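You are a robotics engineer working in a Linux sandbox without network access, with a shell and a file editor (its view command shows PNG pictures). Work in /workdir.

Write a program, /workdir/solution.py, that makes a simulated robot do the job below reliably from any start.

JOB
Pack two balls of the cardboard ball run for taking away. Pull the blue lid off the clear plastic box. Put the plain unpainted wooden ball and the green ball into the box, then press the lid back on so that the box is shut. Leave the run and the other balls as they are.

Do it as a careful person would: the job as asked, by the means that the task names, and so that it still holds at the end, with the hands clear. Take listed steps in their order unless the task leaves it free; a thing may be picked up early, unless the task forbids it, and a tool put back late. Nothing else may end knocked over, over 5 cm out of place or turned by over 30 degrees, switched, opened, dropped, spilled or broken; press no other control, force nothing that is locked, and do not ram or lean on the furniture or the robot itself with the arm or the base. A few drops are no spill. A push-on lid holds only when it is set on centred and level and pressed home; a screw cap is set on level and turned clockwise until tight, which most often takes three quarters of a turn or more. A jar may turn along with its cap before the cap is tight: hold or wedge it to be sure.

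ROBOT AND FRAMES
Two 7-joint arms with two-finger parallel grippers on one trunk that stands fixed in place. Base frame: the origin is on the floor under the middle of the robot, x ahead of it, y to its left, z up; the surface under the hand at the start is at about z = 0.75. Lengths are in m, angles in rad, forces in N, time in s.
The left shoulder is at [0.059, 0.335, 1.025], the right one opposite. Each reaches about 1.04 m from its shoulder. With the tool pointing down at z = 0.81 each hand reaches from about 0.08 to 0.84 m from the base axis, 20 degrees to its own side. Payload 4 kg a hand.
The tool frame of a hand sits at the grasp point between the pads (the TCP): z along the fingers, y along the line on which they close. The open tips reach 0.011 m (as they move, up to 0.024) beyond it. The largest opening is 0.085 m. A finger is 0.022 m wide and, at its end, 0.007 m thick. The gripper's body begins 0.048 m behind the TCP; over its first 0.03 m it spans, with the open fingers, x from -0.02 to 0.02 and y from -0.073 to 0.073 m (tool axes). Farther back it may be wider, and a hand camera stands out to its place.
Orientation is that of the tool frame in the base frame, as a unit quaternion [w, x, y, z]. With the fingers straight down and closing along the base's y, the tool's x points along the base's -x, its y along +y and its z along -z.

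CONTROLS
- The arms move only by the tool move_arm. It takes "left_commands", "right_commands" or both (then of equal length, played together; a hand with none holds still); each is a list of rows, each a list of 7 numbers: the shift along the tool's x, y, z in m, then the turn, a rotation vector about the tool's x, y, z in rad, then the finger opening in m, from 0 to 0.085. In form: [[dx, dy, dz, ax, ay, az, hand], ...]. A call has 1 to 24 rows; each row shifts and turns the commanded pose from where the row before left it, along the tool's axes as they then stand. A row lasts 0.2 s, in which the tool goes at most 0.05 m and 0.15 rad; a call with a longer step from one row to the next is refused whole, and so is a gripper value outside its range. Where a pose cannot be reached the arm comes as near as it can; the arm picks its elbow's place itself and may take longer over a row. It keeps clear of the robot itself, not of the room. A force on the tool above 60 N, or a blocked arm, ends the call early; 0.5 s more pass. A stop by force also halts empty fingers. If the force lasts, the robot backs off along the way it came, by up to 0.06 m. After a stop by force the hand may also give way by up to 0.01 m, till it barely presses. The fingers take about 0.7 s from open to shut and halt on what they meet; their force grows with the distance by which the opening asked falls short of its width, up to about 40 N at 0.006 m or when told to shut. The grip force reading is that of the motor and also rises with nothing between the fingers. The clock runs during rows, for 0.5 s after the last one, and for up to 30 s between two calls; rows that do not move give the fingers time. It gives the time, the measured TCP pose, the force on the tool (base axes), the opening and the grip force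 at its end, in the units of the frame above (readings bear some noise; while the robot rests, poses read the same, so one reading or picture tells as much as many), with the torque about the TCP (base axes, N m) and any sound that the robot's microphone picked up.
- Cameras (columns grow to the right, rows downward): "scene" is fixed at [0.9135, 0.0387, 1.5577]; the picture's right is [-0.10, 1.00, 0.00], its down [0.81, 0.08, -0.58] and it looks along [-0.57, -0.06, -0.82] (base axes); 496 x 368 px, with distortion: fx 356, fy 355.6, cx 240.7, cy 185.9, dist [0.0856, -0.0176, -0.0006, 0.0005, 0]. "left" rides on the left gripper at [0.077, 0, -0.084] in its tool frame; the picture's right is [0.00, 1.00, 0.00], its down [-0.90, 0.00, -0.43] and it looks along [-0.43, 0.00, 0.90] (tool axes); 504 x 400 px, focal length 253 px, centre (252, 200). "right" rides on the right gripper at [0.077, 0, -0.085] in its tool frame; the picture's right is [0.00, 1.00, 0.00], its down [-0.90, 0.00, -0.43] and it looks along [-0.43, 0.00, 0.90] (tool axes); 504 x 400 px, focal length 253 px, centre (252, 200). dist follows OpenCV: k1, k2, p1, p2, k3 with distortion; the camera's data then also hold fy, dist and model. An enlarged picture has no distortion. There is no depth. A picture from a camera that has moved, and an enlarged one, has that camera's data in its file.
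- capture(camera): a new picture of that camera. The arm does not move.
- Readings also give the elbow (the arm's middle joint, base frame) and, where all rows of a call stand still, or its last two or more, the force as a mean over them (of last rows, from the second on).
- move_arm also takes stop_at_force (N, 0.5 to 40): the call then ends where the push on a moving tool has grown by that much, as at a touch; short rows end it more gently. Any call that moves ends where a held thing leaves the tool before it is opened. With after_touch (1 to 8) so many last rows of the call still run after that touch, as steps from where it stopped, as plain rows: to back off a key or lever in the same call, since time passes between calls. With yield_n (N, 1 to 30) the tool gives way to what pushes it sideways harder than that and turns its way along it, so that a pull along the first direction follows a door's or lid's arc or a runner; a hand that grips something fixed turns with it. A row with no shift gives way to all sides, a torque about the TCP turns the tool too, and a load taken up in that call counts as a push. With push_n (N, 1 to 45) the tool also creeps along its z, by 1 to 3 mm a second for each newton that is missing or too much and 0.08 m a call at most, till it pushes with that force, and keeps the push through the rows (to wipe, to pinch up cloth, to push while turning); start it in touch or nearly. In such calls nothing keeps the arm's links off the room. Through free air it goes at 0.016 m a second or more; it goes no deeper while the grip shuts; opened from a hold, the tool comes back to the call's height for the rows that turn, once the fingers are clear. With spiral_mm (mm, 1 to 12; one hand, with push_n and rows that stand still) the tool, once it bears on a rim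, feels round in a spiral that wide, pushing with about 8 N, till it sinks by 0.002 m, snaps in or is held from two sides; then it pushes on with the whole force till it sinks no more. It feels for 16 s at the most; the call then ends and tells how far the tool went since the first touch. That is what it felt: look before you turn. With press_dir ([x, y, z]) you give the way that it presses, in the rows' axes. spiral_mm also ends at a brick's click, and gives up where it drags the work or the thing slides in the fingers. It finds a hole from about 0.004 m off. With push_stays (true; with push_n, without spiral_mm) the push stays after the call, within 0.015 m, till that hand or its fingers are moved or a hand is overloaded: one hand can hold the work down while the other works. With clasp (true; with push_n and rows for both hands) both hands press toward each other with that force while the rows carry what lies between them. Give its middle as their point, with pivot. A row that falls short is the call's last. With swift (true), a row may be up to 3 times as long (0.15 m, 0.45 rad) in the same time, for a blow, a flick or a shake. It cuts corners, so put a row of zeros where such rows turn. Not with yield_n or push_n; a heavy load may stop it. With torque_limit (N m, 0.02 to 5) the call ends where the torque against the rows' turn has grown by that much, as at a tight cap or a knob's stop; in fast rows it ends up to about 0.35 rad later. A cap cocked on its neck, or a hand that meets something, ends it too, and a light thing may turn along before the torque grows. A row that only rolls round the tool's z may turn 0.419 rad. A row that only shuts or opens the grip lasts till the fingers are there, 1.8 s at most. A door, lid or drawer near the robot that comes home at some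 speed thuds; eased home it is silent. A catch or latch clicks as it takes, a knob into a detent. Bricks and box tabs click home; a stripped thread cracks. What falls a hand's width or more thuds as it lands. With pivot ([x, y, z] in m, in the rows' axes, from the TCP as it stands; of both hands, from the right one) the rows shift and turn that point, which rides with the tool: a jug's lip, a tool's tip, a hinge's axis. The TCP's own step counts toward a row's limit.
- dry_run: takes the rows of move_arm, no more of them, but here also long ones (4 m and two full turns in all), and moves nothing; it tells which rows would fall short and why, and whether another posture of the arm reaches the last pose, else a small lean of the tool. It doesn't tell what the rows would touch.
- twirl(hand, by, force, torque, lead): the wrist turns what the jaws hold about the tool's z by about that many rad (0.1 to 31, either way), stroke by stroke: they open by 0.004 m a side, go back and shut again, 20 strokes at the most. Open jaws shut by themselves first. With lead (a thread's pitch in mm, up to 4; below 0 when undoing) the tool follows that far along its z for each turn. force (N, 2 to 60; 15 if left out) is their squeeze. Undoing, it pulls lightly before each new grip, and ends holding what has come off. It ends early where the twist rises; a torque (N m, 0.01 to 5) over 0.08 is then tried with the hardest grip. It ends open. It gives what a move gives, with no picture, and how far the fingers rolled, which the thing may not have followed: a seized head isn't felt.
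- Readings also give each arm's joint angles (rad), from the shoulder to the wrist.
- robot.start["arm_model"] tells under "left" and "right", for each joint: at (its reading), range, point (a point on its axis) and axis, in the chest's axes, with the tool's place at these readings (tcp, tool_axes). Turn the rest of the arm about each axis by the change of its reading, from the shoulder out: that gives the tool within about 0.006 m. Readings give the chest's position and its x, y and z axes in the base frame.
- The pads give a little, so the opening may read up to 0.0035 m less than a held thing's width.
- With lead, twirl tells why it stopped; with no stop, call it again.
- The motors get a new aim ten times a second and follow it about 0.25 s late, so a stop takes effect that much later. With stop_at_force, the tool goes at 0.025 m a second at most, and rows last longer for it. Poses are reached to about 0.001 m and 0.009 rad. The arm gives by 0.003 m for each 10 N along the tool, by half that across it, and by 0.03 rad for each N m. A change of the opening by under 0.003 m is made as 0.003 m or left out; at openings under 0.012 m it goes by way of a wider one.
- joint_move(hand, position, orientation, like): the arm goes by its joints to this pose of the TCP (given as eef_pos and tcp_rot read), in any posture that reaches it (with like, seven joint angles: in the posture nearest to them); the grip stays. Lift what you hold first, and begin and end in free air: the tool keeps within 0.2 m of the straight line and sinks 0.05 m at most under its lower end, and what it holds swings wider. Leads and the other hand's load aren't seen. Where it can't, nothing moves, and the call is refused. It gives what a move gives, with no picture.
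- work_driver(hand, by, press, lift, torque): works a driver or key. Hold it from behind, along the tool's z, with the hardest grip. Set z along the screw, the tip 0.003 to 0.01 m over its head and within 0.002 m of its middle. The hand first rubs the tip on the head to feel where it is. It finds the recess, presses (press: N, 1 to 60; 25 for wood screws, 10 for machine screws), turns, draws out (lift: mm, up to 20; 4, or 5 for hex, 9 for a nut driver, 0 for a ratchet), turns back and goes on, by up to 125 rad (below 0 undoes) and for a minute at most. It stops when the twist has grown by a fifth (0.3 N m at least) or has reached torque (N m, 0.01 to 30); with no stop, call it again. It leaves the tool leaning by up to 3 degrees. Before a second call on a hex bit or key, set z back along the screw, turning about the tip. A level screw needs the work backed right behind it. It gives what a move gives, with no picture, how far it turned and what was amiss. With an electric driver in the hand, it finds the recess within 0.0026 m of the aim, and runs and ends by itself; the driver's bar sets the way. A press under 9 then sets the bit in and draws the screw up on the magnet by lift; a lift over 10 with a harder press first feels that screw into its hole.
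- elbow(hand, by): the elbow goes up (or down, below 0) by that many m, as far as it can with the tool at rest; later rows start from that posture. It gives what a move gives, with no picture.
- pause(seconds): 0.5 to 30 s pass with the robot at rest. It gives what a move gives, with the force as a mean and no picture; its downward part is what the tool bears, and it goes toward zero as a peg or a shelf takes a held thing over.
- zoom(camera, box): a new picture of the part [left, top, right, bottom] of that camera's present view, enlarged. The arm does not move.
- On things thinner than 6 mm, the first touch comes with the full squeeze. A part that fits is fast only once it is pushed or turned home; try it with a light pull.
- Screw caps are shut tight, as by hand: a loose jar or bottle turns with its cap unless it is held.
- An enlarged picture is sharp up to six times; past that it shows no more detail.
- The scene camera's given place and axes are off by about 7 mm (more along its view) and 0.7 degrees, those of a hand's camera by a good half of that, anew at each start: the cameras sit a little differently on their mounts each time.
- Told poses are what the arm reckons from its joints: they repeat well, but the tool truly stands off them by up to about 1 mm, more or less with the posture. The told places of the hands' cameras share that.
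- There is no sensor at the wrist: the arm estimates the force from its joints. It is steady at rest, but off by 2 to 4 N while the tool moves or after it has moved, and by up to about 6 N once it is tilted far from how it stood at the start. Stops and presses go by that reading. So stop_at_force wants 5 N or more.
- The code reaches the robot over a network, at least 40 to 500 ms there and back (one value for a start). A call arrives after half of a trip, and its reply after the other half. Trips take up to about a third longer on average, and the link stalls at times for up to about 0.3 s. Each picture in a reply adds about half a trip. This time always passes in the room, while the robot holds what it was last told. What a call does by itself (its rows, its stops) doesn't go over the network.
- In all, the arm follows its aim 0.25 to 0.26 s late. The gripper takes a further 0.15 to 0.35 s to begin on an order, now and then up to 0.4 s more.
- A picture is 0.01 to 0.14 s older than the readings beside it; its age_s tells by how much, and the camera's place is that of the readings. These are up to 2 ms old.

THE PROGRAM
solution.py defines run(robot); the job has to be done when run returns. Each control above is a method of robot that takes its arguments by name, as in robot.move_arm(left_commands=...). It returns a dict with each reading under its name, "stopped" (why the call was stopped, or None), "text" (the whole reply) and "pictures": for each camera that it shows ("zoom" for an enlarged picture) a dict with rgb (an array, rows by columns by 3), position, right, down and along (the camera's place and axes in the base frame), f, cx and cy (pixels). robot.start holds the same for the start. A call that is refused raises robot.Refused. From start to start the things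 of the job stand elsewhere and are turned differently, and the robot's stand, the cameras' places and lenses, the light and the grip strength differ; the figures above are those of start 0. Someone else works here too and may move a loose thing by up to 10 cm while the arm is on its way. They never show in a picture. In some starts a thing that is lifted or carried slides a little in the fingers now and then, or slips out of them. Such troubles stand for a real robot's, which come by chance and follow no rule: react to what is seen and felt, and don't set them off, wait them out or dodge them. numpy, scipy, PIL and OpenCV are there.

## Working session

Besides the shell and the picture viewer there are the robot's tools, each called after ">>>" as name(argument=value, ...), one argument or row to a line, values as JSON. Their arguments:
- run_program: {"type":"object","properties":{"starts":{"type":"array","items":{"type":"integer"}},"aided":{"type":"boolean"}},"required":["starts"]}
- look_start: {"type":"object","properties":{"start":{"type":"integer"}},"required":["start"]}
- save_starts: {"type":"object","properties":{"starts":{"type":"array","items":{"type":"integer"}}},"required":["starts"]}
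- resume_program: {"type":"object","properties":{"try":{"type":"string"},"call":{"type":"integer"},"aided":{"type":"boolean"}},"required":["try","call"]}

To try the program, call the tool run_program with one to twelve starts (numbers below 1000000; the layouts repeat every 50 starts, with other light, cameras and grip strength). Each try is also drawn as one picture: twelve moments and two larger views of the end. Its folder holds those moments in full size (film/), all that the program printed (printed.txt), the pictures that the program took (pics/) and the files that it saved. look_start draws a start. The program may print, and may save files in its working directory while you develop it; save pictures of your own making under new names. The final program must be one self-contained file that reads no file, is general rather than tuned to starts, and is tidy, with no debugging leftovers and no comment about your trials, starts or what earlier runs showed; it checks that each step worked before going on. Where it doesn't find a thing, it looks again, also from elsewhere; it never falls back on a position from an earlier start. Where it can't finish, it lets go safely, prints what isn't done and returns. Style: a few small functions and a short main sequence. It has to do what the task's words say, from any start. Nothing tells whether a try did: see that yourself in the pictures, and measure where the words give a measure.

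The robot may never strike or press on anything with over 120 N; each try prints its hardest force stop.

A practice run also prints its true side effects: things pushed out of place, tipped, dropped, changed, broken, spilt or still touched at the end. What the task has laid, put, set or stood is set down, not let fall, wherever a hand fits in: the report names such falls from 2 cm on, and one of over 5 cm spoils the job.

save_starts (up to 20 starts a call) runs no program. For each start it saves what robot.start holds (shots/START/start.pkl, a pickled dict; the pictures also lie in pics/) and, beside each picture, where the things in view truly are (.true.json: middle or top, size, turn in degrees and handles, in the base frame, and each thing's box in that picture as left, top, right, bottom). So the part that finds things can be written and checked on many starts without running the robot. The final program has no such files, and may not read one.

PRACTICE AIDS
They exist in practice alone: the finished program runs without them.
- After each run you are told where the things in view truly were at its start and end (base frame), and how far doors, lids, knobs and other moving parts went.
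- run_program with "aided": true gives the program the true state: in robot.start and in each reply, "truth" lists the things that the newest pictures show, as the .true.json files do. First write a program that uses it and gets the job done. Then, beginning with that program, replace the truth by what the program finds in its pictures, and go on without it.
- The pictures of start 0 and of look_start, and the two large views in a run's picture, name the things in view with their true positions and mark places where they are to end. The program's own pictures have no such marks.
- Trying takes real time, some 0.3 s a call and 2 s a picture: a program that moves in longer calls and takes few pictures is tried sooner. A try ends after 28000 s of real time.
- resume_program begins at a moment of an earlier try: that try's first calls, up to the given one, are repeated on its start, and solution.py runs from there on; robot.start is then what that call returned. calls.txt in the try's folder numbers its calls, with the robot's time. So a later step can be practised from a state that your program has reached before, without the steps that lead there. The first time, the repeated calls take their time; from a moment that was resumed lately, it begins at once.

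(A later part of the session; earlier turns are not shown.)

```bash
cd /workdir; cat parts/a_head.py parts/d_hand.py
```

```text
"""Pack the wooden and the green ball into the clear box and shut it.

The right hand holds the box by one end. The left hand pinches the lid's rim,
pulls it off, lays it aside, puts the balls in, and presses the lid back on.
"""
from contextlib import suppress
from dataclasses import dataclass

import cv2
import numpy as np
from scipy.ndimage import gaussian_filter1d, map_coordinates
from scipy.optimize import least_squares
from scipy.spatial.transform import Rotation

# Sizes of the things, in m. A lid pose is [x, y, z of the rim's top, roll, pitch, yaw].
TABLE = 0.75
BALL = 0.0095
LID_HALF = np.array([0.0848, 0.0489])
LID_CORNER, LID_HEIGHT, LID_BEVEL = 0.0295, 0.0167, 0.004
RIM_WIDTH, RIM_HEIGHT = 0.012, 0.004
RIM = LID_HALF - RIM_WIDTH / 2
SHUT_TOP = TABLE + 0.0677
LID_TRAVEL = 0.0012  # from resting on the box to snapped home
LYING_TOP = TABLE + 0.0265  # on the table the lid stands on its two end flaps
ASKEW, STEEP = 0.08, 0.35  # rad of roll from which a lid counts as leaning sideways, and steeply so
BOX_WIDTH, BOX_FLOOR = 0.0775, TABLE + 0.0035

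TIP = 0.024  # how far the nearly shut fingertips reach beyond the TCP
WIDE, NARROW = 0.085, 0.028
CLEAR, HIGH = TABLE + 0.15, TABLE + 0.26  # heights of the TCP for travelling and for searching
LEFT_SHOULDER = np.array([0.059, 0.335, 1.025])
WRIST_REACH, HAND_LENGTH = 0.705, 0.31
HOME = {"left": np.array([0.43, 0.25, 1.1]), "right": np.array([0.43, -0.22, 1.1])}
EASY_POSTURE = [-0.2, 0.35, -0.8, 1.4, 0.25, 1.5, 2.5]  # leaves the wrist room for the turns of this job
UP = np.array([0.0, 0.0, 1.0])
TRIES = 8


class Trouble(Exception):
    """A step could not be done."""


# ---------------------------------------------------------------- geometry

def wrap(angle, period=2 * np.pi):
    return (angle + period / 2) % period - period / 2


def pointing_down(camera_side):
    """Tool axes with the fingers down and the camera toward that bearing."""
    c, s = np.cos(camera_side), np.sin(camera_side)
    return np.array([[c, s, 0], [s, -c, 0], [0, 0, -1]])


def bearing(vector):
    return np.arctan2(vector[1], vector[0])


def reaching(position, camera_side):
    """Left tool axes at that position: fingers down, leaning outward only as far as reach demands."""
    across = np.cross(position - LEFT_SHOULDER, UP)
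    for lean in np.radians(np.arange(0, 45)):
        turn = Rotation.from_rotvec(lean * across / np.linalg.norm(across)).as_matrix()
        if np.linalg.norm(position + HAND_LENGTH * turn[:, 2] - LEFT_SHOULDER) < WRIST_REACH:
            break
    return turn @ pointing_down(camera_side)


def lid_axes(pose):
    return Rotation.from_euler("xyz", pose[3:]).as_matrix()


def on_lid(pose, points):
    """Base coordinates of points given along, across and above the lid."""
    return np.asarray(points, float) @ lid_axes(pose).T + pose[:3]


def shifted(pose, along=0.0, across=0.0, up=0.0):
    return np.r_[on_lid(pose, [along, across, up]), pose[3:]]


def beside(pose, points):
    """How far points lie outside the lid's footprint; below 0 within it."""
    local = (np.asarray(points) - pose[:3]) @ lid_axes(pose)
    return np.max(np.abs(local[..., :2]) - LID_HALF, axis=-1)


def misalignment(pose, other):
    """Roughly how far a lid's ends are from lying plumb above the other lid's."""
    return max(np.abs(pose - other)[:2].max(), LID_HALF[0] * np.abs(pose - other)[3:].max())


def at_height(point, z):
    return np.array([point[0], point[1], z])


@dataclass
class View:
    """A picture with its pinhole camera."""
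    rgb: np.ndarray
    position: np.ndarray
    axes: np.ndarray
    f: float
    centre: np.ndarray

    @classmethod
    def of(cls, picture):
        rgb, f = np.ascontiguousarray(picture["rgb"]), float(picture["f"])
        cx, cy = picture["cx"], picture["cy"]
        if picture.get("dist") is not None:
            lens = np.array([[f, 0, cx], [0, picture.get("fy", f), cy], [0, 0, 1]])
            ideal = np.array([[f, 0, cx], [0, f, cy], [0, 0, 1]])
            rgb = cv2.undistort(rgb, lens, np.array(picture["dist"], float), None, ideal)
        axes = np.column_stack([picture[k] for k in ("right", "down", "along")])
        return cls(rgb.astype(np.float32), np.array(picture["position"], float), axes, f,
                   np.array([cx, cy]) - 0.5)

    def remounted(self, error):
        """The view with its camera shifted and turned by six numbers in its own axes."""
        return View(self.rgb, self.position + self.axes @ error[:3],
                    self.axes @ Rotation.from_rotvec(error[3:]).as_matrix(), self.f, self.centre)

    def project(self, points):
        local = (np.asarray(points) - self.position) @ self.axes
        return local[..., :2] / np.maximum(local[..., 2:], 1e-3) * self.f + self.centre

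    def rays(self, pixels):
        flat = (np.asarray(pixels, float) - self.centre) / self.f
        rays = np.concatenate([flat, np.ones_like(flat[..., :1])], -1) @ self.axes.T
        return rays / np.linalg.norm(rays, axis=-1, keepdims=True)

    def on_plane(self, pixels, z):
        rays = self.rays(pixels)
        return self.position + rays * (z - self.position[2]) / np.minimum(rays[..., 2:], -1e-3)


def sample(image, pixels):
    """Values of a one-channel image at fractional pixels; NaN outside it."""
    return map_coordinates(image, [pixels[..., 1], pixels[..., 0]], order=1, cval=np.nan)


# ---------------------------------------------------------------- the hands

class Hand:
    """One arm with its gripper and camera."""

    def __init__(self, robot, side):
        self.robot, self.side = robot, side
        self.opening, self.load = WIDE, 0.0
        self.mount = np.zeros(6)
        self.sounds = ""
        self.take(robot.start)

    def take(self, reply):
        """Note a reply's readings and sounds; tell whether the call was stopped."""
        self.position = np.array(reply[self.side + "_eef_pos"], float)
        self.axes = Rotation.from_quat(np.roll(reply[self.side + "_tcp_rot"], -1)).as_matrix()
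        self.width = reply[self.side + "_grip_width"]
        self.sounds += " ".join(line for line in reply["text"].splitlines() if line.startswith("heard"))
        if self.width < self.load - 0.006:
            self.load = 0.0
            raise Trouble(f"the {self.side} hand lost what it held")
        return bool(reply["stopped"])

    def play(self, rows, **options):
        for first in range(0, len(rows), 24):
            commands = [[*map(float, row), float(self.opening)] for row in rows[first:first + 24]]
            if self.take(self.robot.move_arm(**{self.side + "_commands": commands}, **options)):
                return True
        return False

    def rows_to(self, position, axes, step):
        """Equal rows along the straight line from the present pose."""
        shift = (position - self.position) @ self.axes
        turn = Rotation.from_matrix(self.axes.T @ axes).as_rotvec()
        count = int(max(np.linalg.norm(shift) / step, np.linalg.norm(turn) / 0.12)) + 1
        return [np.r_[shift @ Rotation.from_rotvec(turn * k / count).as_matrix(), turn] / count
                for k in range(count)]

    def move(self, position, axes, step=0.03, within=0.003):
        """Go to a pose through free air, correcting until it is reached."""
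        for _ in range(4):
            stopped = self.play(self.rows_to(position, axes, step))
            miss = np.linalg.norm(position - self.position)
            turn = Rotation.from_matrix(self.axes.T @ axes).magnitude()
            if miss < within and turn < 8 * within or stopped and miss > 0.01:
                break
        if miss > 0.01 or turn > 0.08:
            raise Trouble(f"the {self.side} hand did not get to {np.round(position, 3)}")

    def feel(self, position, axes, force=6, step=0.003):
        """Go slowly to a pose; tell whether the hand touched something on the way."""
        return self.play(self.rows_to(position, axes, step), stop_at_force=force)

    def ease(self, position, axes, within=0.003):
        """Go to a pose close to things, giving up where a touch is felt twice."""
        if all(self.feel(position, axes, force=10, step=0.005) for _ in range(2)):
            raise Trouble(f"something is in the {self.side} hand's way")
        if np.linalg.norm(position - self.position) > within:
            self.move(position, axes, within=within)

    def go_home(self):
        """Go high above the table, into the easy posture where the joints find a way there."""
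        try:
            self.take(self.robot.joint_move(hand=self.side, position=HOME[self.side].tolist(),
                                            orientation=[0, 0, 1, 0], like=EASY_POSTURE))
        except self.robot.Refused:
            self.travel(HOME[self.side], pointing_down(np.pi))

    def rise(self, z):
        if self.position[2] < z - 0.005:
            self.move(at_height(self.position, z), self.axes, step=0.02, within=0.006)

    def travel(self, position, axes, within=0.003):
        """Go to a pose by way of the height that clears the things on the table."""
        self.rise(CLEAR)
        self.move(at_height(position, max(position[2], CLEAR)), axes)
        if position[2] < CLEAR:
            self.ease(position, axes, within)

    def jaws(self, opening):
        self.opening, self.load = opening, 0.0
        self.play([np.zeros(6)])

    def grip(self, width, what):
        """Shut on a thing of known width and keep watch on it from then on."""
        self.jaws(max(width - 0.02, 0))
        if abs(self.width - width) > 0.004:
            raise Trouble(f"the {self.side} hand did not get hold of {what}")
        self.load = self.width

    def let_go(self):
        """Set down what is held, open and draw back."""
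        if self.load:
            with suppress(Trouble):
                self.feel(at_height(self.position, TABLE + TIP - 0.003), self.axes)
        self.release()

    def release(self):
        if self.opening < max(self.width, NARROW) - 0.003:
            self.jaws(np.clip(self.width + 0.012, NARROW, WIDE))
        if self.position[2] < CLEAR - 0.01:
            self.move(self.position - 0.07 * self.axes[:, 2], self.axes, step=0.015, within=0.02)
        self.rise(CLEAR)

    def settle(self):
        self.take(self.robot.pause(seconds=0.5))

    def look(self):
        self.settle()
        reply = self.robot.capture(camera=self.side)
        return View.of(reply["pictures"][self.side]).remounted(self.mount)

    def look_closer(self, view, point):
        """An enlarged view of the part of the present view around a point."""
        size = np.array(view.rgb.shape[1::-1])
        half = np.round(size / 10)
        corner = np.clip(np.round(view.project(point)) - half, 0, size - 2 * half)
        reply = self.robot.zoom(camera=self.side, box=[int(v) for v in (*corner, *(corner + 2 * half))])
        return View.of(reply["pictures"]["zoom"]).remounted(self.mount)
```

```bash
cd /workdir; cat parts/f_job.py
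```

```text
# ---------------------------------------------------------------- opening the box

def holding_pose(lid, back=0.0, up=0.0):
    """The right hand round the box's end, below the lid, its camera looking along the lid."""
    axes = pointing_down(lid[5]) @ Rotation.from_rotvec([0, np.radians(70), 0]).as_matrix()
    return at_height(on_lid(lid, [-0.052 - back, 0, 0]), TABLE + 0.022 + up), axes


def following(right, box):
    """A function for the box's present pose: it stays on the table but follows the hand that holds it."""
    arm, turn = (box[:3] - right.position) @ right.axes, box[5] - bearing(right.axes[:, 1])

    def present():
        right.settle()
        return np.r_[(right.position + right.axes @ arm)[:2], box[2:5], turn + bearing(right.axes[:, 1])]

    return present


def hold_box(right):
    """Take the box by one end. The pose of its lid when shut stands for the box from then on."""
    right.opening = WIDE
    lid = search(right, HOME["right"] * [1, 0, 1], lambda view: see_lid(view, np.pi / 3), "the box")
    lid[2:5] = SHUT_TOP, 0, 0
    lid, _ = calibrate(right, [over_lid(lid), holding_pose(lid, 0.09, 0.07)], lid[5])
    right.ease(*holding_pose(lid, 0.065, 0.005))
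    now, _, support = fit_lid([right.look()], lid, LYING)
    if support < 0.4 or misalignment(now, lid) > 0.01:
        raise Trouble("the box has moved")
    right.move(*holding_pose(now, 0.055), within=0.001)
    right.ease(*holding_pose(now))
    right.grip(BOX_WIDTH, "the box")
    box = watch_lid(right, now)
    if box is None or misalignment(box, now) > 0.01:
        raise Trouble("the box sits badly in the hand")
    return following(right, box)


def choose_lid_place(left, box):
    """Look at the box from two sides and pick a bare patch of table next to it."""
    second = on_lid(box, [0.03, 0.043, 0.13]), pointing_down(box[5] + np.pi)
    _, views = calibrate(left, [over_lid(box), second], box[5])
    places = [np.r_[at_height(on_lid(box, [along, across, 0]), LYING_TOP), 0, 0, box[5]]
              for along, across in ((0.18, 0.11), (0.19, 0), (0.04, 0.125), (0.08, -0.125))]
    grid = np.stack(np.meshgrid(*[np.linspace(-h, h, 40) for h in LID_HALF + 0.01], TABLE - LYING_TOP), -1)
    return min(places, key=lambda place: max(clutter(views, on_lid(place, grid[:, :, 0])), 0.005))


def rim_spots(lid):
    """Places along and across the lid at which its raised rim can be pinched, best first.

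    Slipping from a pinch at its end the lid falls flat, while from a long side it may turn
    over. So the far end comes first, unless the lid leans steeply and offers its high side.
    """
    end, high_side = [RIM[0], 0], [0, np.copysign(RIM[1], lid[3])]
    return [high_side, end] if abs(lid[3]) > STEEP else [end, high_side, [0, -high_side[1]]]


def pinch_lid(left, lid, spot):
    """Pinch the rim and give the lid's pose in the fingers, which right a lid taken at its high side."""
    righting = np.clip(lid[3], -0.45, 0.45) if lid[3] * np.sign(spot[1]) > ASKEW else 0
    held = lid - [0, 0, 0, righting, 0, 0]
    inner_foot = [spot[0], spot[1] - np.sign(righting) * RIM_WIDTH / 2, -RIM_HEIGHT]
    held[:3] += on_lid(lid, inner_foot) - on_lid(held, inner_foot)
    position = on_lid(held, [*spot, TIP - RIM_HEIGHT])
    axes = lid_axes(held) @ pointing_down(np.pi if spot[1] else np.pi / 2)
    left.opening = NARROW
    left.travel(position - 0.012 * axes[:, 2], axes, within=0.001)
    left.feel(position + (0.001 if righting else 0.003) * axes[:, 2], axes)
    left.grip(RIM_WIDTH, "the lid's rim")
    return held


def take_lid(left, box, lid):
    """Find the loose lid and pinch it wherever it gives hold."""
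    for choice in range(3):
        lid = find_lid(left, box, lid)
        spots = rim_spots(lid)
        with suppress(Trouble):
            return pinch_lid(left, lid, spots[choice % len(spots)])
        left.release()
    raise Trouble("the lid's rim gives no hold")


def latched(left):
    """The lid is fast at first; it pops as it comes free and snaps as it catches."""
    return left.sounds.rfind("snap") >= left.sounds.rfind("pop")


def unlatch_lid(left, box):
    """Pull the lid free at a long side, near the hand that holds the box, and leave it resting there."""
    pinch_lid(left, box, [0.003, RIM[1]])
    seat, axes = left.position, left.axes
    left.move(seat + 0.01 * UP, axes, step=0.004)
    left.feel(seat + 0.003 * UP, axes, step=0.001)
    left.release()


def carrying(left, lid):
    """For the lid as it is held now: a function from a pose of the lid to that of the tool."""
    arm, axes = (left.position - lid[:3]) @ lid_axes(lid), lid_axes(lid).T @ left.axes
    return lambda goal: (on_lid(goal, arm), lid_axes(goal) @ axes)


def raised(lid):
    """The lid moved straight up until its flaps clear the box."""
    return np.r_[at_height(lid, SHUT_TOP + 0.038 + np.abs(lid[3:5]) @ LID_HALF[::-1]), lid[3:]]


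def past_end(box):
    """The lid leaves and meets the box lengthwise, because over a long side it would turn over if it fell."""
    return raised(shifted(box, along=0.19))


def take_lid_off(left, box, place):
    """Pull the lid free, lift it off and lay it on the table."""
    if latched(left):
        unlatch_lid(left, box)
    lid = take_lid(left, box, box)
    if latched(left):
        raise Trouble("the lid is still fast")
    carry = carrying(left, lid)
    left.ease(*carry(raised(lid)), within=0.005)
    left.ease(*carry(past_end(box)), within=0.006)
    left.move(*carry(raised(place)), step=0.025, within=0.006)
    left.ease(*carry(shifted(place, up=0.012)))
    left.feel(*carry(shifted(place, up=-0.006)))
    left.release()
    lid = find_lid(left, box, place)
    if lid[2] > LYING_TOP + 0.008 or beside(box, lid[:3]) < 0.03:
        raise Trouble("the lid does not lie on the table")
    return lid


# ---------------------------------------------------------------- packing the balls

def in_box(ball, box):
    return beside(box, ball) < -BALL and ball[2] < BOX_FLOOR + 3 * BALL


def camera_side(ball, box):
    """The hand's turn for a ball: an easy one for the wrist that keeps the fingers off the box."""
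    def crowding(side):
        fingers = ball + np.outer([-0.055, 0.055], pointing_down(side)[:, 1])
        return max(0.01 - beside(box, fingers).min(), 0)

    return min(bearing(LEFT_SHOULDER - ball) % (2 * np.pi) + np.radians(np.arange(10, 190, 15)), key=crowding)


def take_ball(left, box, name, ball):
    """Measure the ball from close by, take it and lift it."""
    left.opening = 0.034
    for _ in range(4):
        side = camera_side(ball, box)
        axes = reaching(ball + 0.03 * UP, side)
        hover = ball - 0.095 * axes[:, 2]
        left.travel(hover, reaching(hover, side))
        expected, ball = ball, find_ball(left, box, name)
        if np.linalg.norm(ball - expected) < 0.02 and np.linalg.norm(hover - left.position) < 0.02:
            break
    else:
        raise Trouble(f"the {name} does not keep its place")
    left.ease(ball - 0.04 * axes[:, 2], axes, within=0.001)
    if left.feel(ball - 0.011 * axes[:, 2], axes):
        if (ball - left.position) @ axes[:, 2] > TIP:
            raise Trouble(f"the fingers do not get round the {name}")
        left.move(left.position + 0.0015 * UP, axes)
    left.grip(2 * BALL, "the " + name)
    left.move(hover, reaching(hover, side), step=0.015)


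def pack_ball(left, box, name, packed):
    """Set the ball down in the box, clear of those packed before; give its place there."""
    ball = find_ball(left, box, name)
    if in_box(ball, box):
        return ball
    take_ball(left, box, name, ball)
    spot = max(on_lid(box, [[0.028, 0, 0], [-0.012, 0, 0]]),
               key=lambda spot: sum(np.linalg.norm((spot - other)[:2]) for other in packed))
    axes = pointing_down(box[5] + np.pi / 2)
    left.move(at_height(spot, SHUT_TOP + 0.055), axes, step=0.025)
    left.ease(at_height(spot, BOX_FLOOR + TIP + 0.012), axes)
    left.feel(at_height(spot, BOX_FLOOR + TIP - 0.008), axes)
    left.jaws(NARROW)
    left.rise(CLEAR)
    ball = find_ball(left, box, name)
    if not in_box(ball, box):
        raise Trouble(f"the {name} is not in the box")
    return ball


# ---------------------------------------------------------------- shutting the box

def sits_on(lid, box):
    return lid is not None and misalignment(lid, box) < 0.002 and abs(lid[2] - box[2]) < 0.0025


def steer_lid(left, right, carry, goal, within):
    """Bring the held lid to a pose over the box, correcting by what the holding hand sees of it."""
    for _ in range(5):
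        left.feel(*carry(goal), step=0.002)
        lid = watch_lid(right, goal)
        if lid is None:
            break
        carry = carrying(left, lid)
        if misalignment(lid, goal) < within:
            break
    return carry


def set_lid_on(left, right, box, lid):
    """Fetch the lid and lower it over the box's edge, centred and level."""
    lid = take_lid(left, box, lid)
    carry = carrying(left, lid)
    left.ease(*carry(raised(lid)))
    if beside(box, lid[:3]) > 0:
        left.move(*carry(past_end(box)), step=0.025, within=0.006)
    left.ease(*carry(raised(shifted(box, along=0.01))))
    carry = steer_lid(left, right, carry, shifted(box, along=0.01, up=0.026), within=0.003)
    left.ease(*carry(shifted(box, up=0.027)), within=0.001)
    for _ in range(5):
        carry = steer_lid(left, right, carry, shifted(box, up=0.014), within=0.0008)
        if not left.feel(*carry(shifted(box, up=0.003)), step=0.002):
            break
    left.release()


def shut_box(left, right, box, lid):
    """Set the lid on unless it sits there, then press it home in its middle."""
    if latched(left) and watch_lid(right, box) is not None:
        unlatch_lid(left, box)
    before = watch_lid(right, box)
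    if not sits_on(before, box):
        set_lid_on(left, right, box, lid if before is None else box)
        before = watch_lid(right, box)
    if not sits_on(before, box):
        raise Trouble("the lid does not sit level on the box")
    axes, panel = pointing_down(box[5] + np.pi / 2), on_lid(box, [0.003, 0, TIP - RIM_HEIGHT])
    left.opening = 0.0
    left.travel(panel + 0.006 * UP, axes)
    left.feel(panel - 0.005 * UP, axes, force=5, step=0.0005)
    left.play([np.zeros(6)] * 10, push_n=25)
    left.rise(CLEAR)
    after = watch_lid(right, box)
    home = max(box[2], before[2] - LID_TRAVEL)
    if not latched(left) or not sits_on(after, box) or after[2] > home + LID_TRAVEL / 2:
        raise Trouble("the lid has not gone home")


# ---------------------------------------------------------------- the job

def persist(hand, step):
    """Repeat a step until its own checks pass; each try begins with an empty hand and a fresh look."""
    for attempt in range(TRIES):
        try:
            if attempt:
                hand.let_go()
            return step()
        except Trouble as trouble:
            print(f"Try {attempt + 1}: {trouble}.")
    raise Trouble(f"a step failed {TRIES} times")


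def run(robot):
    left, right = Hand(robot, "left"), Hand(robot, "right")
    undone = ["pull the lid off", *(f"put the {name} in" for name in BALL_COLOURS), "press the lid on"]
    try:
        left.go_home()
        right.go_home()
        box = persist(right, lambda: hold_box(right))
        place = persist(left, lambda: choose_lid_place(left, box()))
        lid = persist(left, lambda: take_lid_off(left, box(), place))
        undone.pop(0)
        packed = []
        for name in BALL_COLOURS:
            packed.append(persist(left, lambda: pack_ball(left, box(), name, packed)))
            undone.pop(0)
        persist(left, lambda: shut_box(left, right, box(), lid))
        print("Both balls are in the box and it is shut.")
    except (Trouble, robot.Refused) as trouble:
        print(f"Stopped: {trouble}. Not done: {', '.join(undone)}.")
    for withdraw in (left.let_go, right.release, lambda: left.rise(HIGH)):
        with suppress(Trouble, robot.Refused):
            withdraw()
```

```bash
cd /workdir; cat parts/b_lid.py parts/e_find.py parts/c_ball.py
```

```text
# ---------------------------------------------------------------- seeing the lid

def lid_shape():
    """Points on the lid's skirt and bevel, whose hull is its outline from any side."""
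    levels = [(0.0, -LID_HEIGHT)] + [(LID_BEVEL * (1 - np.cos(a)), LID_BEVEL * (np.sin(a) - 1))
                                     for a in np.linspace(0, np.pi / 2, 4)]
    points = []
    for inset, z in levels:
        for k, signs in enumerate([(1, 1), (-1, 1), (-1, -1), (1, -1)]):
            for a in np.linspace(k, k + 1, 7) * np.pi / 2:
                arc = (LID_CORNER - inset) * np.array([np.cos(a), np.sin(a)])
                points.append([*((LID_HALF - LID_CORNER) * signs + arc), z])
    return np.array(points)


LID_SHAPE = lid_shape()
OUTLINE_SAMPLES = 160


def lid_edges(view, pose, reach):
    """Points of the lid's outline, the blue edge found within reach (px) of each, and its normal."""
    pixels = view.project(on_lid(pose, LID_SHAPE))
    hull = cv2.convexHull(pixels.astype(np.float32), returnPoints=False)[:, 0]
    sides = pixels[np.roll(hull, -1)] - pixels[hull]
    lengths = np.linalg.norm(sides, axis=1) + 1e-9
    ends = np.cumsum(lengths)
    along = np.linspace(0, ends[-1], OUTLINE_SAMPLES, endpoint=False)
    k = np.searchsorted(ends, along, side="right")
    share = (1 - (ends[k] - along) / lengths[k])[:, None]
    points = LID_SHAPE[hull[k]] * (1 - share) + LID_SHAPE[np.roll(hull, -1)[k]] * share
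    normals = sides[k][:, ::-1] * [1, -1] / lengths[k][:, None]
    guess = view.project(on_lid(pose, points))

    steps = np.arange(-reach - 4, reach + 4.1, 0.5)
    blue = sample(view.rgb[..., 2] - view.rgb[..., 0], guess[:, None] + normals[:, None] * steps[:, None])
    slope = -gaussian_filter1d(np.nan_to_num(blue), 2, axis=1, order=1)
    i, j = np.arange(len(guess)), np.argmax(slope[:, 8:-8], axis=1) + 8
    before, peak, after = slope[i, j - 1], slope[i, j], slope[i, j + 1]
    offset = steps[j] + 0.25 * np.clip((after - before) / (2 * peak - before - after + 1e-9), -2, 2)
    flap = (np.abs(points[:, 1]) < 0.033) & (np.abs(points[:, 0]) > 0.08) & (points[:, 2] < -0.008)
    inside, outside = blue[i, j - 8], blue[i, j + 8]
    good = (inside > 5) & (outside < np.minimum(5, inside - 20)) & (peak > 3) & ~flap
    return points[good], (guess + normals * offset[:, None])[good], normals[good]


def fit_lid(views, pose, freedom, mount_freedom=1e-7):
    """Fit the lid's outline to the views, with a shared camera mount error if that is left free.

    The freedoms are the expected sizes of the corrections. Gives the pose, the mount
    error and the share of the outline that the worst view bears out.
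    """
    spread = np.r_[freedom, np.broadcast_to(mount_freedom, 6)]
    start, x = np.r_[pose, np.zeros(6)], np.zeros(12)

    def misses(x, edges):
        state = start + x * spread
        return [((view.remounted(state[6:]).project(on_lid(state[:6], points)) - found) * normals).sum(1)
                for view, (points, found, normals) in zip(views, edges)]

    for reach in (24, 12, 6, 3):
        state = start + x * spread
        edges = [lid_edges(view.remounted(state[6:]), state[:6], reach) for view in views]
        x = least_squares(lambda x: np.concatenate(misses(x, edges) + [x]), x,
                          loss="soft_l1", f_scale=0.7, max_nfev=20).x
    state = start + x * spread
    support = min(np.sum(np.abs(miss) < 1.5) for miss in misses(x, edges)) / OUTLINE_SAMPLES
    return state[:6], state[6:], support


LYING = np.array([0.02, 0.02, 1e-7, 1e-7, 1e-7, 0.2])
LEVEL = np.array([0.01, 0.01, 0.01, 1e-7, 1e-7, 0.1])
LOOSE = np.array([0.01, 0.01, 0.01, 0.1, 0.1, 0.1])
MOUNT = np.array([0.003, 0.003, 0.006, 0.002, 0.002, 0.001])


def spot_lid(view, top, heading, roll=0.0):
    """Rough pose of the lid, given its height and roll, with the yaw nearest the heading; or None."""
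    red, green, blue = np.moveaxis(view.rgb, -1, 0)
    mask = ((blue > 1.25 * red + 8) & (blue > green + 8)).astype(np.uint8)
    mask = cv2.morphologyEx(mask, cv2.MORPH_CLOSE, np.ones((5, 5), np.uint8))
    contours, _ = cv2.findContours(mask, cv2.RETR_EXTERNAL, cv2.CHAIN_APPROX_SIMPLE)
    for contour in sorted(contours, key=cv2.contourArea, reverse=True)[:4]:
        outline = view.on_plane(contour[:, 0], top - 0.006)[:, :2]
        centre, size, angle = cv2.minAreaRect(outline.astype(np.float32))
        if 0.13 < max(size) < 0.22 and (0.04 if roll else 0.07) < min(size) < 0.135:
            yaw = np.radians(angle) + (np.pi / 2 if size[1] > size[0] else 0)
            return np.array([*centre, top, roll, 0, heading + wrap(yaw - heading, np.pi)])
    return None


def see_lid(view, heading):
    """The lid's pose, whether it lies on the box or on the table or leans between them; or None."""
    leaning = (SHUT_TOP + LYING_TOP) / 2
    guesses = (spot_lid(view, top, heading, roll)
               for top, roll in ((SHUT_TOP, 0), (LYING_TOP, 0), (leaning, 0.7), (leaning, -0.7)))
    fits = [fit_lid([view], guess, LOOSE) for guess in guesses if guess is not None]
    fits = [fit for fit in fits if abs(fit[0][3]) < 1]
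    pose, _, support = max(fits, key=lambda fit: fit[2], default=(None, None, 0))
    if support < 0.4:
        return None
    if np.abs(pose[3:5]).max() < 0.06:
        pose = fit_lid([view], pose * [1, 1, 1, 0, 0, 1], LEVEL)[0]
    return pose


# ---------------------------------------------------------------- finding things

SEARCH_PLACES = [(0.18, 0.1), (0.03, 0.15), (-0.1, 0.1), (-0.08, 0.35), (0.18, 0.33), (0.24, 0.05), (0.1, -0.1)]


def search(hand, centre, see, what):
    """Look from where the hand is, then from above places round the centre, till `see` finds the thing."""
    outward = 1 if hand.side == "left" else -1
    for place in [None] + SEARCH_PLACES:
        if place:
            hand.opening = WIDE
            position = at_height(centre[:2] + np.multiply(place, [1, outward]), HIGH)
            hand.travel(position, reaching(position, np.pi) if outward > 0 else pointing_down(np.pi))
        found = see(hand.look())
        if found is not None:
            return found
    raise Trouble(f"{what} is nowhere to be seen")


def over_lid(lid):
    """The pose from which a hand's camera has the whole lid in view."""
    return at_height(on_lid(lid, [0.02, -0.025, 0]), lid[2] + 0.13), pointing_down(lid[5] + np.pi / 2)


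def find_lid(left, box, lid):
    """Measure the lid from right above it, beginning where it was last known."""
    for _ in range(4):
        left.travel(*over_lid(lid))
        lid = search(left, box, lambda view: see_lid(view, box[5]), "the lid")
        if np.linalg.norm(over_lid(lid)[0] - left.position) < 0.025:
            return lid
    raise Trouble("the lid does not keep its place")


def watch_lid(right, expected):
    """The lid's pose on or over the box as the holding hand sees it, or None if it is not about there."""
    pose, _, support = fit_lid([right.look()], expected, LOOSE)
    return pose if support > 0.25 else None


def find_ball(left, box, name):
    def see(view):
        for rough in spot_balls(view, name):
            ball, score = fit_ball(left.look_closer(view, rough), rough, name)
            if score > 0.72 and abs(ball[2] - rough[2]) < 0.035:
                return view.on_plane(view.project(ball), max(ball[2], TABLE + BALL))
        return None

    return search(left, box, see, "the " + name)


def calibrate(hand, poses, heading):
    """Correct the hand camera's mount from views of the shut lid; give the lid's pose and the views."""
    hand.mount, views = np.zeros(6), []
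    for pose in poses:
        hand.travel(*pose)
        views.append(hand.look())
    rough = spot_lid(views[0], SHUT_TOP, heading)
    if rough is None:
        raise Trouble("the lid is out of sight")
    lid, mount, support = fit_lid(views, rough, LYING, MOUNT)
    if support < 0.5 or np.abs(mount[:2]).max() > 0.015:
        raise Trouble("the views of the lid disagree")
    hand.mount = mount
    return lid, [view.remounted(mount) for view in views]


# ---------------------------------------------------------------- seeing the balls and the bare table

def is_wooden(red, green, blue):
    return (green > 0.68 * red) & (green < 1.02 * red) & (blue > 0.5 * green) & (blue < 0.9 * green) & (red > 45)


def is_green(red, green, blue):
    return (green > 1.15 * red + 3) & (green > 1.15 * blue + 3)


def is_table(red, green, blue):
    return (red > 1.6 * blue + 5) & (red > green) | (green > 215) & (red > blue + 10)


BALL_COLOURS = {"wooden ball": is_wooden, "green ball": is_green}


def pick(image, pixels):
    """Values of a three-channel image at rows of fractional pixels, channel first."""
    parts = np.array_split(pixels.astype(np.float32), len(pixels) // 30000 + 1)
    return np.moveaxis(np.concatenate([cv2.remap(image, part, None, cv2.INTER_LINEAR) for part in parts]), -1, 0)


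def clutter(views, points):
    """Share of a grid of points on the table that none of the views shows bare."""
    return np.mean(~np.any([is_table(*pick(view.rgb, view.project(points))) for view in views], axis=0))


def circles(view, centres, scale, count):
    """Pixels round each ball's middle, at that share of its outline's radius."""
    rays = centres - view.position
    first = np.cross(view.axes[:, 1], rays)
    second = np.cross(rays, first)
    first, second = (v[:, None] / np.linalg.norm(v, axis=1)[:, None, None] for v in (first, second))
    angles = np.linspace(0, 2 * np.pi, count, endpoint=False)[:, None]
    return view.project(centres[:, None] + scale * BALL * (np.cos(angles) * first + np.sin(angles) * second))


def ball_scores(view, centres, name, blur, count):
    """From 0 to 1 for each centre: is there a ball's outline round it, filled with that ball's colour?"""
    red, green, blue = np.moveaxis(cv2.GaussianBlur(np.log(view.rgb + 15), (0, 0), blur), -1, 0)
    tints = np.float32(blur) * np.dstack([green, 3 * (green - red), 1.5 * (blue - green)])
    outline = circles(view, centres, 1.0, count)
    down, right = (pick(slope, outline) for slope in np.gradient(tints, axis=(0, 1)))
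    tangent = np.moveaxis(np.roll(outline, 1, axis=1) - np.roll(outline, -1, axis=1), -1, 0)
    u, v = tangent / np.linalg.norm(tangent, axis=0)
    across, along = np.linalg.norm(right * v - down * u, axis=0), np.linalg.norm(right * u + down * v, axis=0)
    edges = np.maximum(across - 1.5 * along, 0)
    inside = np.concatenate([circles(view, centres, scale, 8) for scale in (0.35, 0.7)], axis=1)
    filled = BALL_COLOURS[name](*pick(view.rgb, inside)).mean(axis=1)
    return (edges / (edges + 0.02)).mean(axis=1) * np.minimum(filled / 0.7, 1)


def spot_balls(view, name):
    """Rough places, best first, of round things of that ball's size and colour."""
    rows, columns = np.nonzero(BALL_COLOURS[name](*cv2.split(cv2.blur(view.rgb, (5, 5)))))
    centres = view.on_plane(np.column_stack([columns, rows]), TABLE + 2 * BALL)
    centres = centres[np.linalg.norm(centres - view.position, axis=1) < view.f * BALL / 4]
    if not len(centres):
        return []
    scores, found = ball_scores(view, centres, name, 1.0, 20), []
    while len(found) < 3 and scores.max() > 0.55:
        found.append(centres[scores.argmax()])
        scores[np.linalg.norm(centres - found[-1], axis=1) < 2 * BALL] = 0
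    return found


def fit_ball(view, centre, name):
    """The ball's middle from its outline in an enlarged view, and how well it shows there."""
    for step, count in ((0.0005, 15), (0.00015, 5), (0.00005, 5)):
        grid = np.mgrid[-count:count + 1, -count:count + 1, -5:6].reshape(3, -1).T
        ray = centre - view.position
        farther = 1 + grid[:, 2:] * step / BALL / 2
        centres = view.position + (ray + step * grid[:, :2] @ view.axes.T[:2]) * farther
        scores = ball_scores(view, centres, name, max(1.5, 0.7 * step * view.f / np.linalg.norm(ray)), 48)
        centre = centres[scores.argmax()]
    return centre, scores.max()
```

```bash
cd /workdir; cat dev/build.sh dev/e21.py dev/e19.py dev/psum.py dev/trace.py; ls runs | tail -20; head -c 6000 runs/043_start73/trace.txt
```

```text
#!/bin/bash
cd /workdir
if [ "$1" = final ]; then cat parts/[a-f]_*.py > solution.py; else cat parts/[a-f]_*.py dev/trace.py dev/hook.py $2 > solution.py; fi
python3 -m py_compile solution.py && (python3 -m pyflakes solution.py 2>/dev/null; wc -l solution.py)
def run(robot):
    robot=Traced(robot)
    left, right = Hand(robot, "left"), Hand(robot, "right")
    left.go_home(); right.go_home()
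    box = persist(right, lambda: hold_box(right))
    place = persist(left, lambda: choose_lid_place(left, box()))
    globals()['print']=tprint
    try:
        for k in range(6):
            tprint('CYCLE off')
            lid = persist(left, lambda: take_lid_off(left, box(), place))
            tprint('CYCLE on')
            persist(left, lambda: shut_box(left, right, box(), lid))
        _print('ok')
    except Trouble as t:
        _print('FAILED',t)
def run(robot):
    robot=Traced(robot)
    rng=np.random.default_rng(int(abs(robot.start['left_eef_pos'][0]*1e4+robot.start['right_eef_pos'][1]*1e7)))
    left, right = Hand(robot, "left"), Hand(robot, "right")
    left.go_home(); right.go_home()
    box = persist(right, lambda: hold_box(right))
    place = persist(left, lambda: choose_lid_place(left, box()))
    globals()['print']=tprint
    def drop(along,across):
        b=box()
        lid=pinch_lid(left,b,find_lid(left,b,b)); carry=carrying(left,lid)
        left.move(*carry(raised(lid)),step=0.005,within=0.005)
        left.ease(*carry(raised(shifted(b,along=along,across=across))))
        left.release()
    try:
        for k in range(6):
            along,across=rng.uniform(-0.005,0.08),rng.uniform(-0.035,0.02)
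            tprint('CYCLE',round(along,3),round(across,3))
            persist(left,lambda: drop(along,across))
            tprint('DROP')
            left.sounds=''
            if k%2:
                lid = persist(left, lambda: take_lid_off(left, box(), place))
            else:
                lid = box()
            persist(left, lambda: shut_box(left, right, box(), lid))
            _print('cycle',k,'ok')
    except Trouble as t:
        _print('FAILED',t)
import sys,re
for d in sys.argv[1:]:
    print('==',d)
    t=open(d+'/trace.txt').read().splitlines(); want=False; out=[]; last=''
    for l in t:
        if l.startswith('DROP') or 'lost' in l or 'PINCH' in l and 'miss' in l: want=True
        m=re.search(r' l (\[.*?\]) F',l)
        if m and not want: last=m[1]
        if want and 'TRUE lid' in l: out.append('  ->'+l.strip()[8:]+'\n'); want=False
        if l.startswith('CYCLE'): want=False; out.append('|'+l[6:]+' ')
        elif not l.startswith(' '): out.append('\n   '+l[:80]+(' at '+last if 'lost' in l else ''))
    print(''.join(out))
# ---- development tracing
import json as _json, os as _os
class Traced:
    def __init__(s, robot):
        s._r = robot; s.start = robot.start; s.Refused = robot.Refused; s.truth = {}; s.n = 0
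        s._note(robot.start)
    def _note(s, r):
        for t in r.get('truth') or []:
            if t['name'] in ('stock box', 'lid', 'green ball', 'wooden ball'):
                old = s.truth.get(t['name'])
                if old is None or np.abs(np.subtract(old['centre'], t['centre'])).max() > 0.0015 or old['tilt'] != t['tilt'] and 'ball' not in t['name']:
                    print('      TRUE', t['name'], t['centre'], t['yaw'], t['tilt'])
                s.truth[t['name']] = t
    def __getattr__(s, name):
        f = getattr(s._r, name)
        def call(**kw):
            r = f(**kw); s.n += 1
            if name in ('move_arm', 'joint_move'):
                h = 'left' if 'left_commands' in kw or kw.get('hand') == 'left' else 'right'
                opt = {k: v for k, v in kw.items() if not k.endswith('commands')}
                extra = [l for l in r['text'].splitlines() if not l.startswith(('left', 'right', 'chest', 'time_s', 'stopped in'))]
                print(f"  #{s.n} t={r['time_s']:.1f} {h[0]} {np.round(r[h+'_eef_pos'],4).tolist()} F={np.round(r[h+'_ft_force']).astype(int).tolist()} w={r[h+'_grip_width']:.4f} {opt or ''} {(r['stopped'] or '')[11:90]} {extra or ''}"+(f" J={np.round(r[h+'_joint angles'],2).tolist()}" if name=='joint_move' or np.abs(np.array(r[h+'_joint angles'])[[0,2,4,6]]).max()>2.95 else ''))
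            if name in ('capture', 'zoom'):
                s._note(r)
                for k, p in r['pictures'].items():
                    print(f"  #{s.n} PIC {kw['camera']} {k}")
                    _os.makedirs('data', exist_ok=True)
                    np.savez_compressed(f'data/{s.n:03d}_{kw["camera"]}_{k}.npz', truth=_json.dumps([t for t in r.get('truth') or [] if 'key' not in t['name']]), **{a: b for a, b in p.items() if b is not None})
            return r
        return call
040_start61
040_start62
040_start63
041_start61
041_start62
041_start63
041_start64
042_start65
042_start66
042_start67
042_start68
042_start69
042_start70
042_start71
042_start72
042_start73
042_start74
043_start69
043_start71
043_start73
      TRUE stock box [0.45, -0.05, 0.78] -90.0 0
      TRUE wooden ball [0.724, 0.057, 0.778] -90.0 61
      TRUE green ball [0.468, 0.327, 0.759] 119.0 0
      TRUE lid [0.45, -0.05, 0.809] -90.0 0
  #1 t=1.6 l [0.4302, 0.2499, 1.0998] F=[-1, 0, 0] w=0.0852 {'hand': 'left', 'position': [0.43, 0.25, 1.1], 'orientation': [0, 0, 1, 0], 'like': [-0.2, 0.35, -0.8, 1.4, 0.25, 1.5, 2.5]}   J=[-0.43, 0.24, -0.82, 1.49, 0.18, 1.49, 2.75]
  #2 t=4.0 r [0.4297, -0.2206, 1.1] F=[3, 1, -1] w=0.0852 {'hand': 'right', 'position': [0.43, -0.22, 1.1], 'orientation': [0, 0, 1, 0], 'like': [-0.2, 0.35, -0.8, 1.4, 0.25, 1.5, 2.5]}   J=[-0.34, 0.26, -0.82, 1.47, 0.19, 1.49, 2.66]
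  #4 PIC right right
    fit_lid [ 0.4444 -0.0514  0.8147  0.0012  0.0026  1.5667] 0.87
    fit_lid [ 0.4444 -0.0513  0.8146  0.0001  0.0015  1.567 ] 0.87
    fit_lid [ 0.4444 -0.0513  0.8146  0.003   0.0017  1.5669] 0.87
    fit_lid [ 0.4444 -0.0513  0.8145 -0.0025  0.0015  1.5671] 0.87
    fit_lid [ 0.4444 -0.0514  0.8146 -0.      0.      1.5674] 0.87
  #5 t=8.8 r [0.4697, -0.0299, 0.9476] F=[1, 2, 1] w=0.0852   
  #7 PIC right right
  #8 t=14.8 r [0.4427, -0.1935, 0.9002] F=[-3, -2, -3] w=0.0852   
  #9 t=18.1 r [0.4444, -0.1935, 0.841] F=[-1, 1, 2] w=0.0852 {'stop_at_force': 10}  
  #11 PIC right right
    fit_lid [ 0.45   -0.0499  0.8177  0.      0.      1.5686] 0.72 mount [ 0.0002  0.0067  0.0009  0.0011  0.0032 -0.0001]
  #12 t=23.6 r [0.4496, -0.1683, 0.776] F=[-1, 0, 1] w=0.0852 {'stop_at_force': 10}  
  #14 PIC right right
    fit_lid [ 0.45   -0.0499  0.8177  0.      0.      1.571 ] 0.69
    misalignment 0.0002 [0.0346 0.0534 0.     0.     0.     2.3874]
  #15 t=26.6 r [0.4496, -0.156, 0.7722] F=[0, 0, 1] w=0.0852   
  #16 t=29.7 r [0.4502, -0.1021, 0.7721] F=[0, -1, 3] w=0.0852 {'stop_at_force': 10}  
  #17 t=31.1 r [0.4504, -0.1022, 0.7722] F=[0, -1, 3] w=0.0776   
  #19 PIC right right
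    fit_lid [ 0.4507 -0.0495  0.8177  0.003   0.0014  1.5729] 0.72
    misalignment 0.0007 [ 0.7281  0.3253 -0.0193  3.0365  1.3925  1.8709]
    hold_box DONE <function following.<locals>.present at 0x7fab8947f100>
  #21 t=37.6 l [0.4752, -0.03, 0.9477] F=[0, 1, 0] w=0.0852   
  #23 PIC left left
  #24 t=43.2 l [0.4078, -0.0189, 0.9484] F=[2, 0, 0] w=0.0852   
  #26 PIC left left
    fit_lid [ 0.4493 -0.0496  0.8177  0.      0.      1.5736] 0.91 mount [ 0.      0.0021 -0.0034 -0.0011  0.0003  0.    ]
    clutter 0.0
    clutter 0.036875
    clutter 0.0
    clutter 0.04125
    choose_lid_place DONE [0.3403 0.1302 0.7765 0.     0.     1.5729]
CYCLE off
  #28 t=48.3 l [0.4071, -0.047, 0.8998] F=[1, 0, 0] w=0.0284   
  #29 t=51.4 l [0.4084, -0.0467, 0.8505] F=[0, 0, 1] w=0.0284 {'stop_at_force': 10}  
  #30 t=53.5 l [0.4079, -0.0468, 0.8371] F=[-1, -1, 6] w=0.0284 {'stop_at_force': 6}  
  #31 t=55.1 l [0.4076, -0.0469, 0.8381] F=[-2, 2, 7] w=0.0120   
  #32 t=56.6 l [0.4078, -0.0472, 0.8446] F=[-1, 0, -2] w=0.0120   ['heard: pop']
  #33 t=57.6 l [0.4072, -0.0463, 0.8483] F=[-1, 0, -3] w=0.0120   
  #34 t=60.0 l [0.4073, -0.0471, 0.8413] F=[0, 1, 1] w=0.0120 {'stop_at_force': 6}  
  #35 t=61.7 l [0.4075, -0.0473, 0.8411] F=[0, -1, 0] w=0.0280   
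  #36 t=63.5 l [0.4071, -0.0477, 0.9118] F=[0, -1, -2] w=0.0280   
  #37 t=67.1 l [0.4749, -0.029, 0.947] F=[-2, 0, 0] w=0.0280   
      TRUE lid [0.45, -0.05, 0.811] -90.0 0
  #39 PIC left left
    fit_lid [ 0.4492 -0.0492  0.8187 -0.0123  0.0249  1.5668] 0.91
    fit_lid [ 0.4492 -0.0493  0.8187 -0.0122  0.0248  1.5669] 0.90
    fit_lid [ 0.4493 -0.0494  0.8188 -0.0083  0.0217  1.5684] 0.89
    fit_lid [ 0.4492 -0.0492  0.8187 -0.0137  0.0254  1.5667] 0.91
    fit_lid [ 0.4495 -0.0501  0.819  -0.      0.      1.5735] 0.90
  #40 t=70.6 l [0.4494, 0.0281, 0.9006] F=[0, 0, 0] w=0.0280   
  #41 t=73.5 l [0.4498, 0.0293, 0.8506] F=[0, 0, 0] w=0.0280 {'stop_at_force': 10}  
  #42 t=75.6 l [0.4494, 0.0291, 0.8388] F=[1, 0, 1] w=0.0280 {'stop_at_force': 6} row 5 (left hand): the force on the tool changed by as much as was asked; the c ['heard: snap']
  #43 t=77.1 l [0.4496, 0.0291, 0.8396] F=[-1, 0, 4] w=0.0120   
Try 1: the lid is still fast.
  #44 t=78.4 l [0.4495, 0.029, 0.8396] F=[0, -1, 0] w=0.0120 {'stop_at_force': 6} row 2 (left hand): the force on the tool changed by as much as was asked; the c 
  #45 t=79.8 l [0.4495, 0.0291, 0.8397] F=[0, 1, 0] w=0.0280   
  #46 t=81.7 l [0.4493, 0.0294, 0.9094] F=[0, -1, -2] w=0.0280   
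  #48 t=86.7 l [0.4079, -0.0465, 0.8996] F=[0, 2, 0] w=0.0280   
  #49 t=89.5 l [0.4073, -0.047, 0.8488] F=[1, -1, 2] w=0.0280 {'stop_at_force': 10}  
  #50 t=90.6 l [0.4085, -0.0459, 0.8506] F=[-2, 1, 1] w=0.0280   
  #51 t=91.6 l [0.4076, -0.0468, 0.8495] F=[-1, 0, 0] w=0.0280   
  #52 t=93.7 l [0.4078, -0.0467, 0.839] F=[-1, 0, 2] w=0.0280 {'stop_at_force': 6} row 5 (left hand): the force on the tool changed by as much as was asked; the c 
  #53 t=95.3 l [0.4077, -0.0467, 0.8395] F=[0, 0, 2] w=0.0120   
  #54 t=96.8 l [0.4076, -0.0463, 0.8493] F=[-1, 0, -1] w=0.0120   ['heard: pop']
  #55 t=99.0 l [0.4077, -0.0467, 0.8418] F=[0, 0, 1] w=0.0120 {'stop_at_force': 6}  
  #56 t=100.5 l [0.4077, -0.0468, 0.8418] F=[0, 0, 2] w=0.0280   
  #57 t=102.4 l [0.4081, -0.0469, 0.912] F=[-1, 1, -2] w=0.0280   
  #58 t=106.1 l [0.476, -0.0292, 0.9479] F=[-1, -1, -2] w=0.0280   
  #60 PIC left left
    fit_lid [ 0.4494 -0.049   0.8185 -0.0129  0.0258  1.5683] 0.91
    fit_lid [ 0.4494 -0.0489  0.8185 -0.0149  0.0282  1.5669] 0.91
    fit_lid [ 0.4494 -0.049   0.8186 -0.0108  0.0248  1.5683] 0.90
    fit_lid [ 0.4494 -0.049   0.8185 -0.0143  0.0263  1.5681] 0.91
    fit_lid [ 0.4496 -0.0499  0.8189 -0.      0.      1.5743] 0.91
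  #61 t=109.6 l [0.4496, 0.0295, 0.8998] F=[0, -1, 0] w=0.0280   
  #62 t=112.4 l [0.4493, 0.0286, 0.8508] F=[0, 0, 1] w=0.0280 {'stop_at_force': 10}  
  #63 t=114.3 l [0.4492, 0.0285, 0.8375] F=[0, 0, 6] w=0.0280 {'stop_at_force': 6}  
  #64 t=116.0 l [0.4494, 0.0298, 0.8379] F=[-1, 2, 4] w=0.0120   ['heard: snap']
Try 2: the lid is still fast.
  #65 t=117.3 l [0.4493,
```

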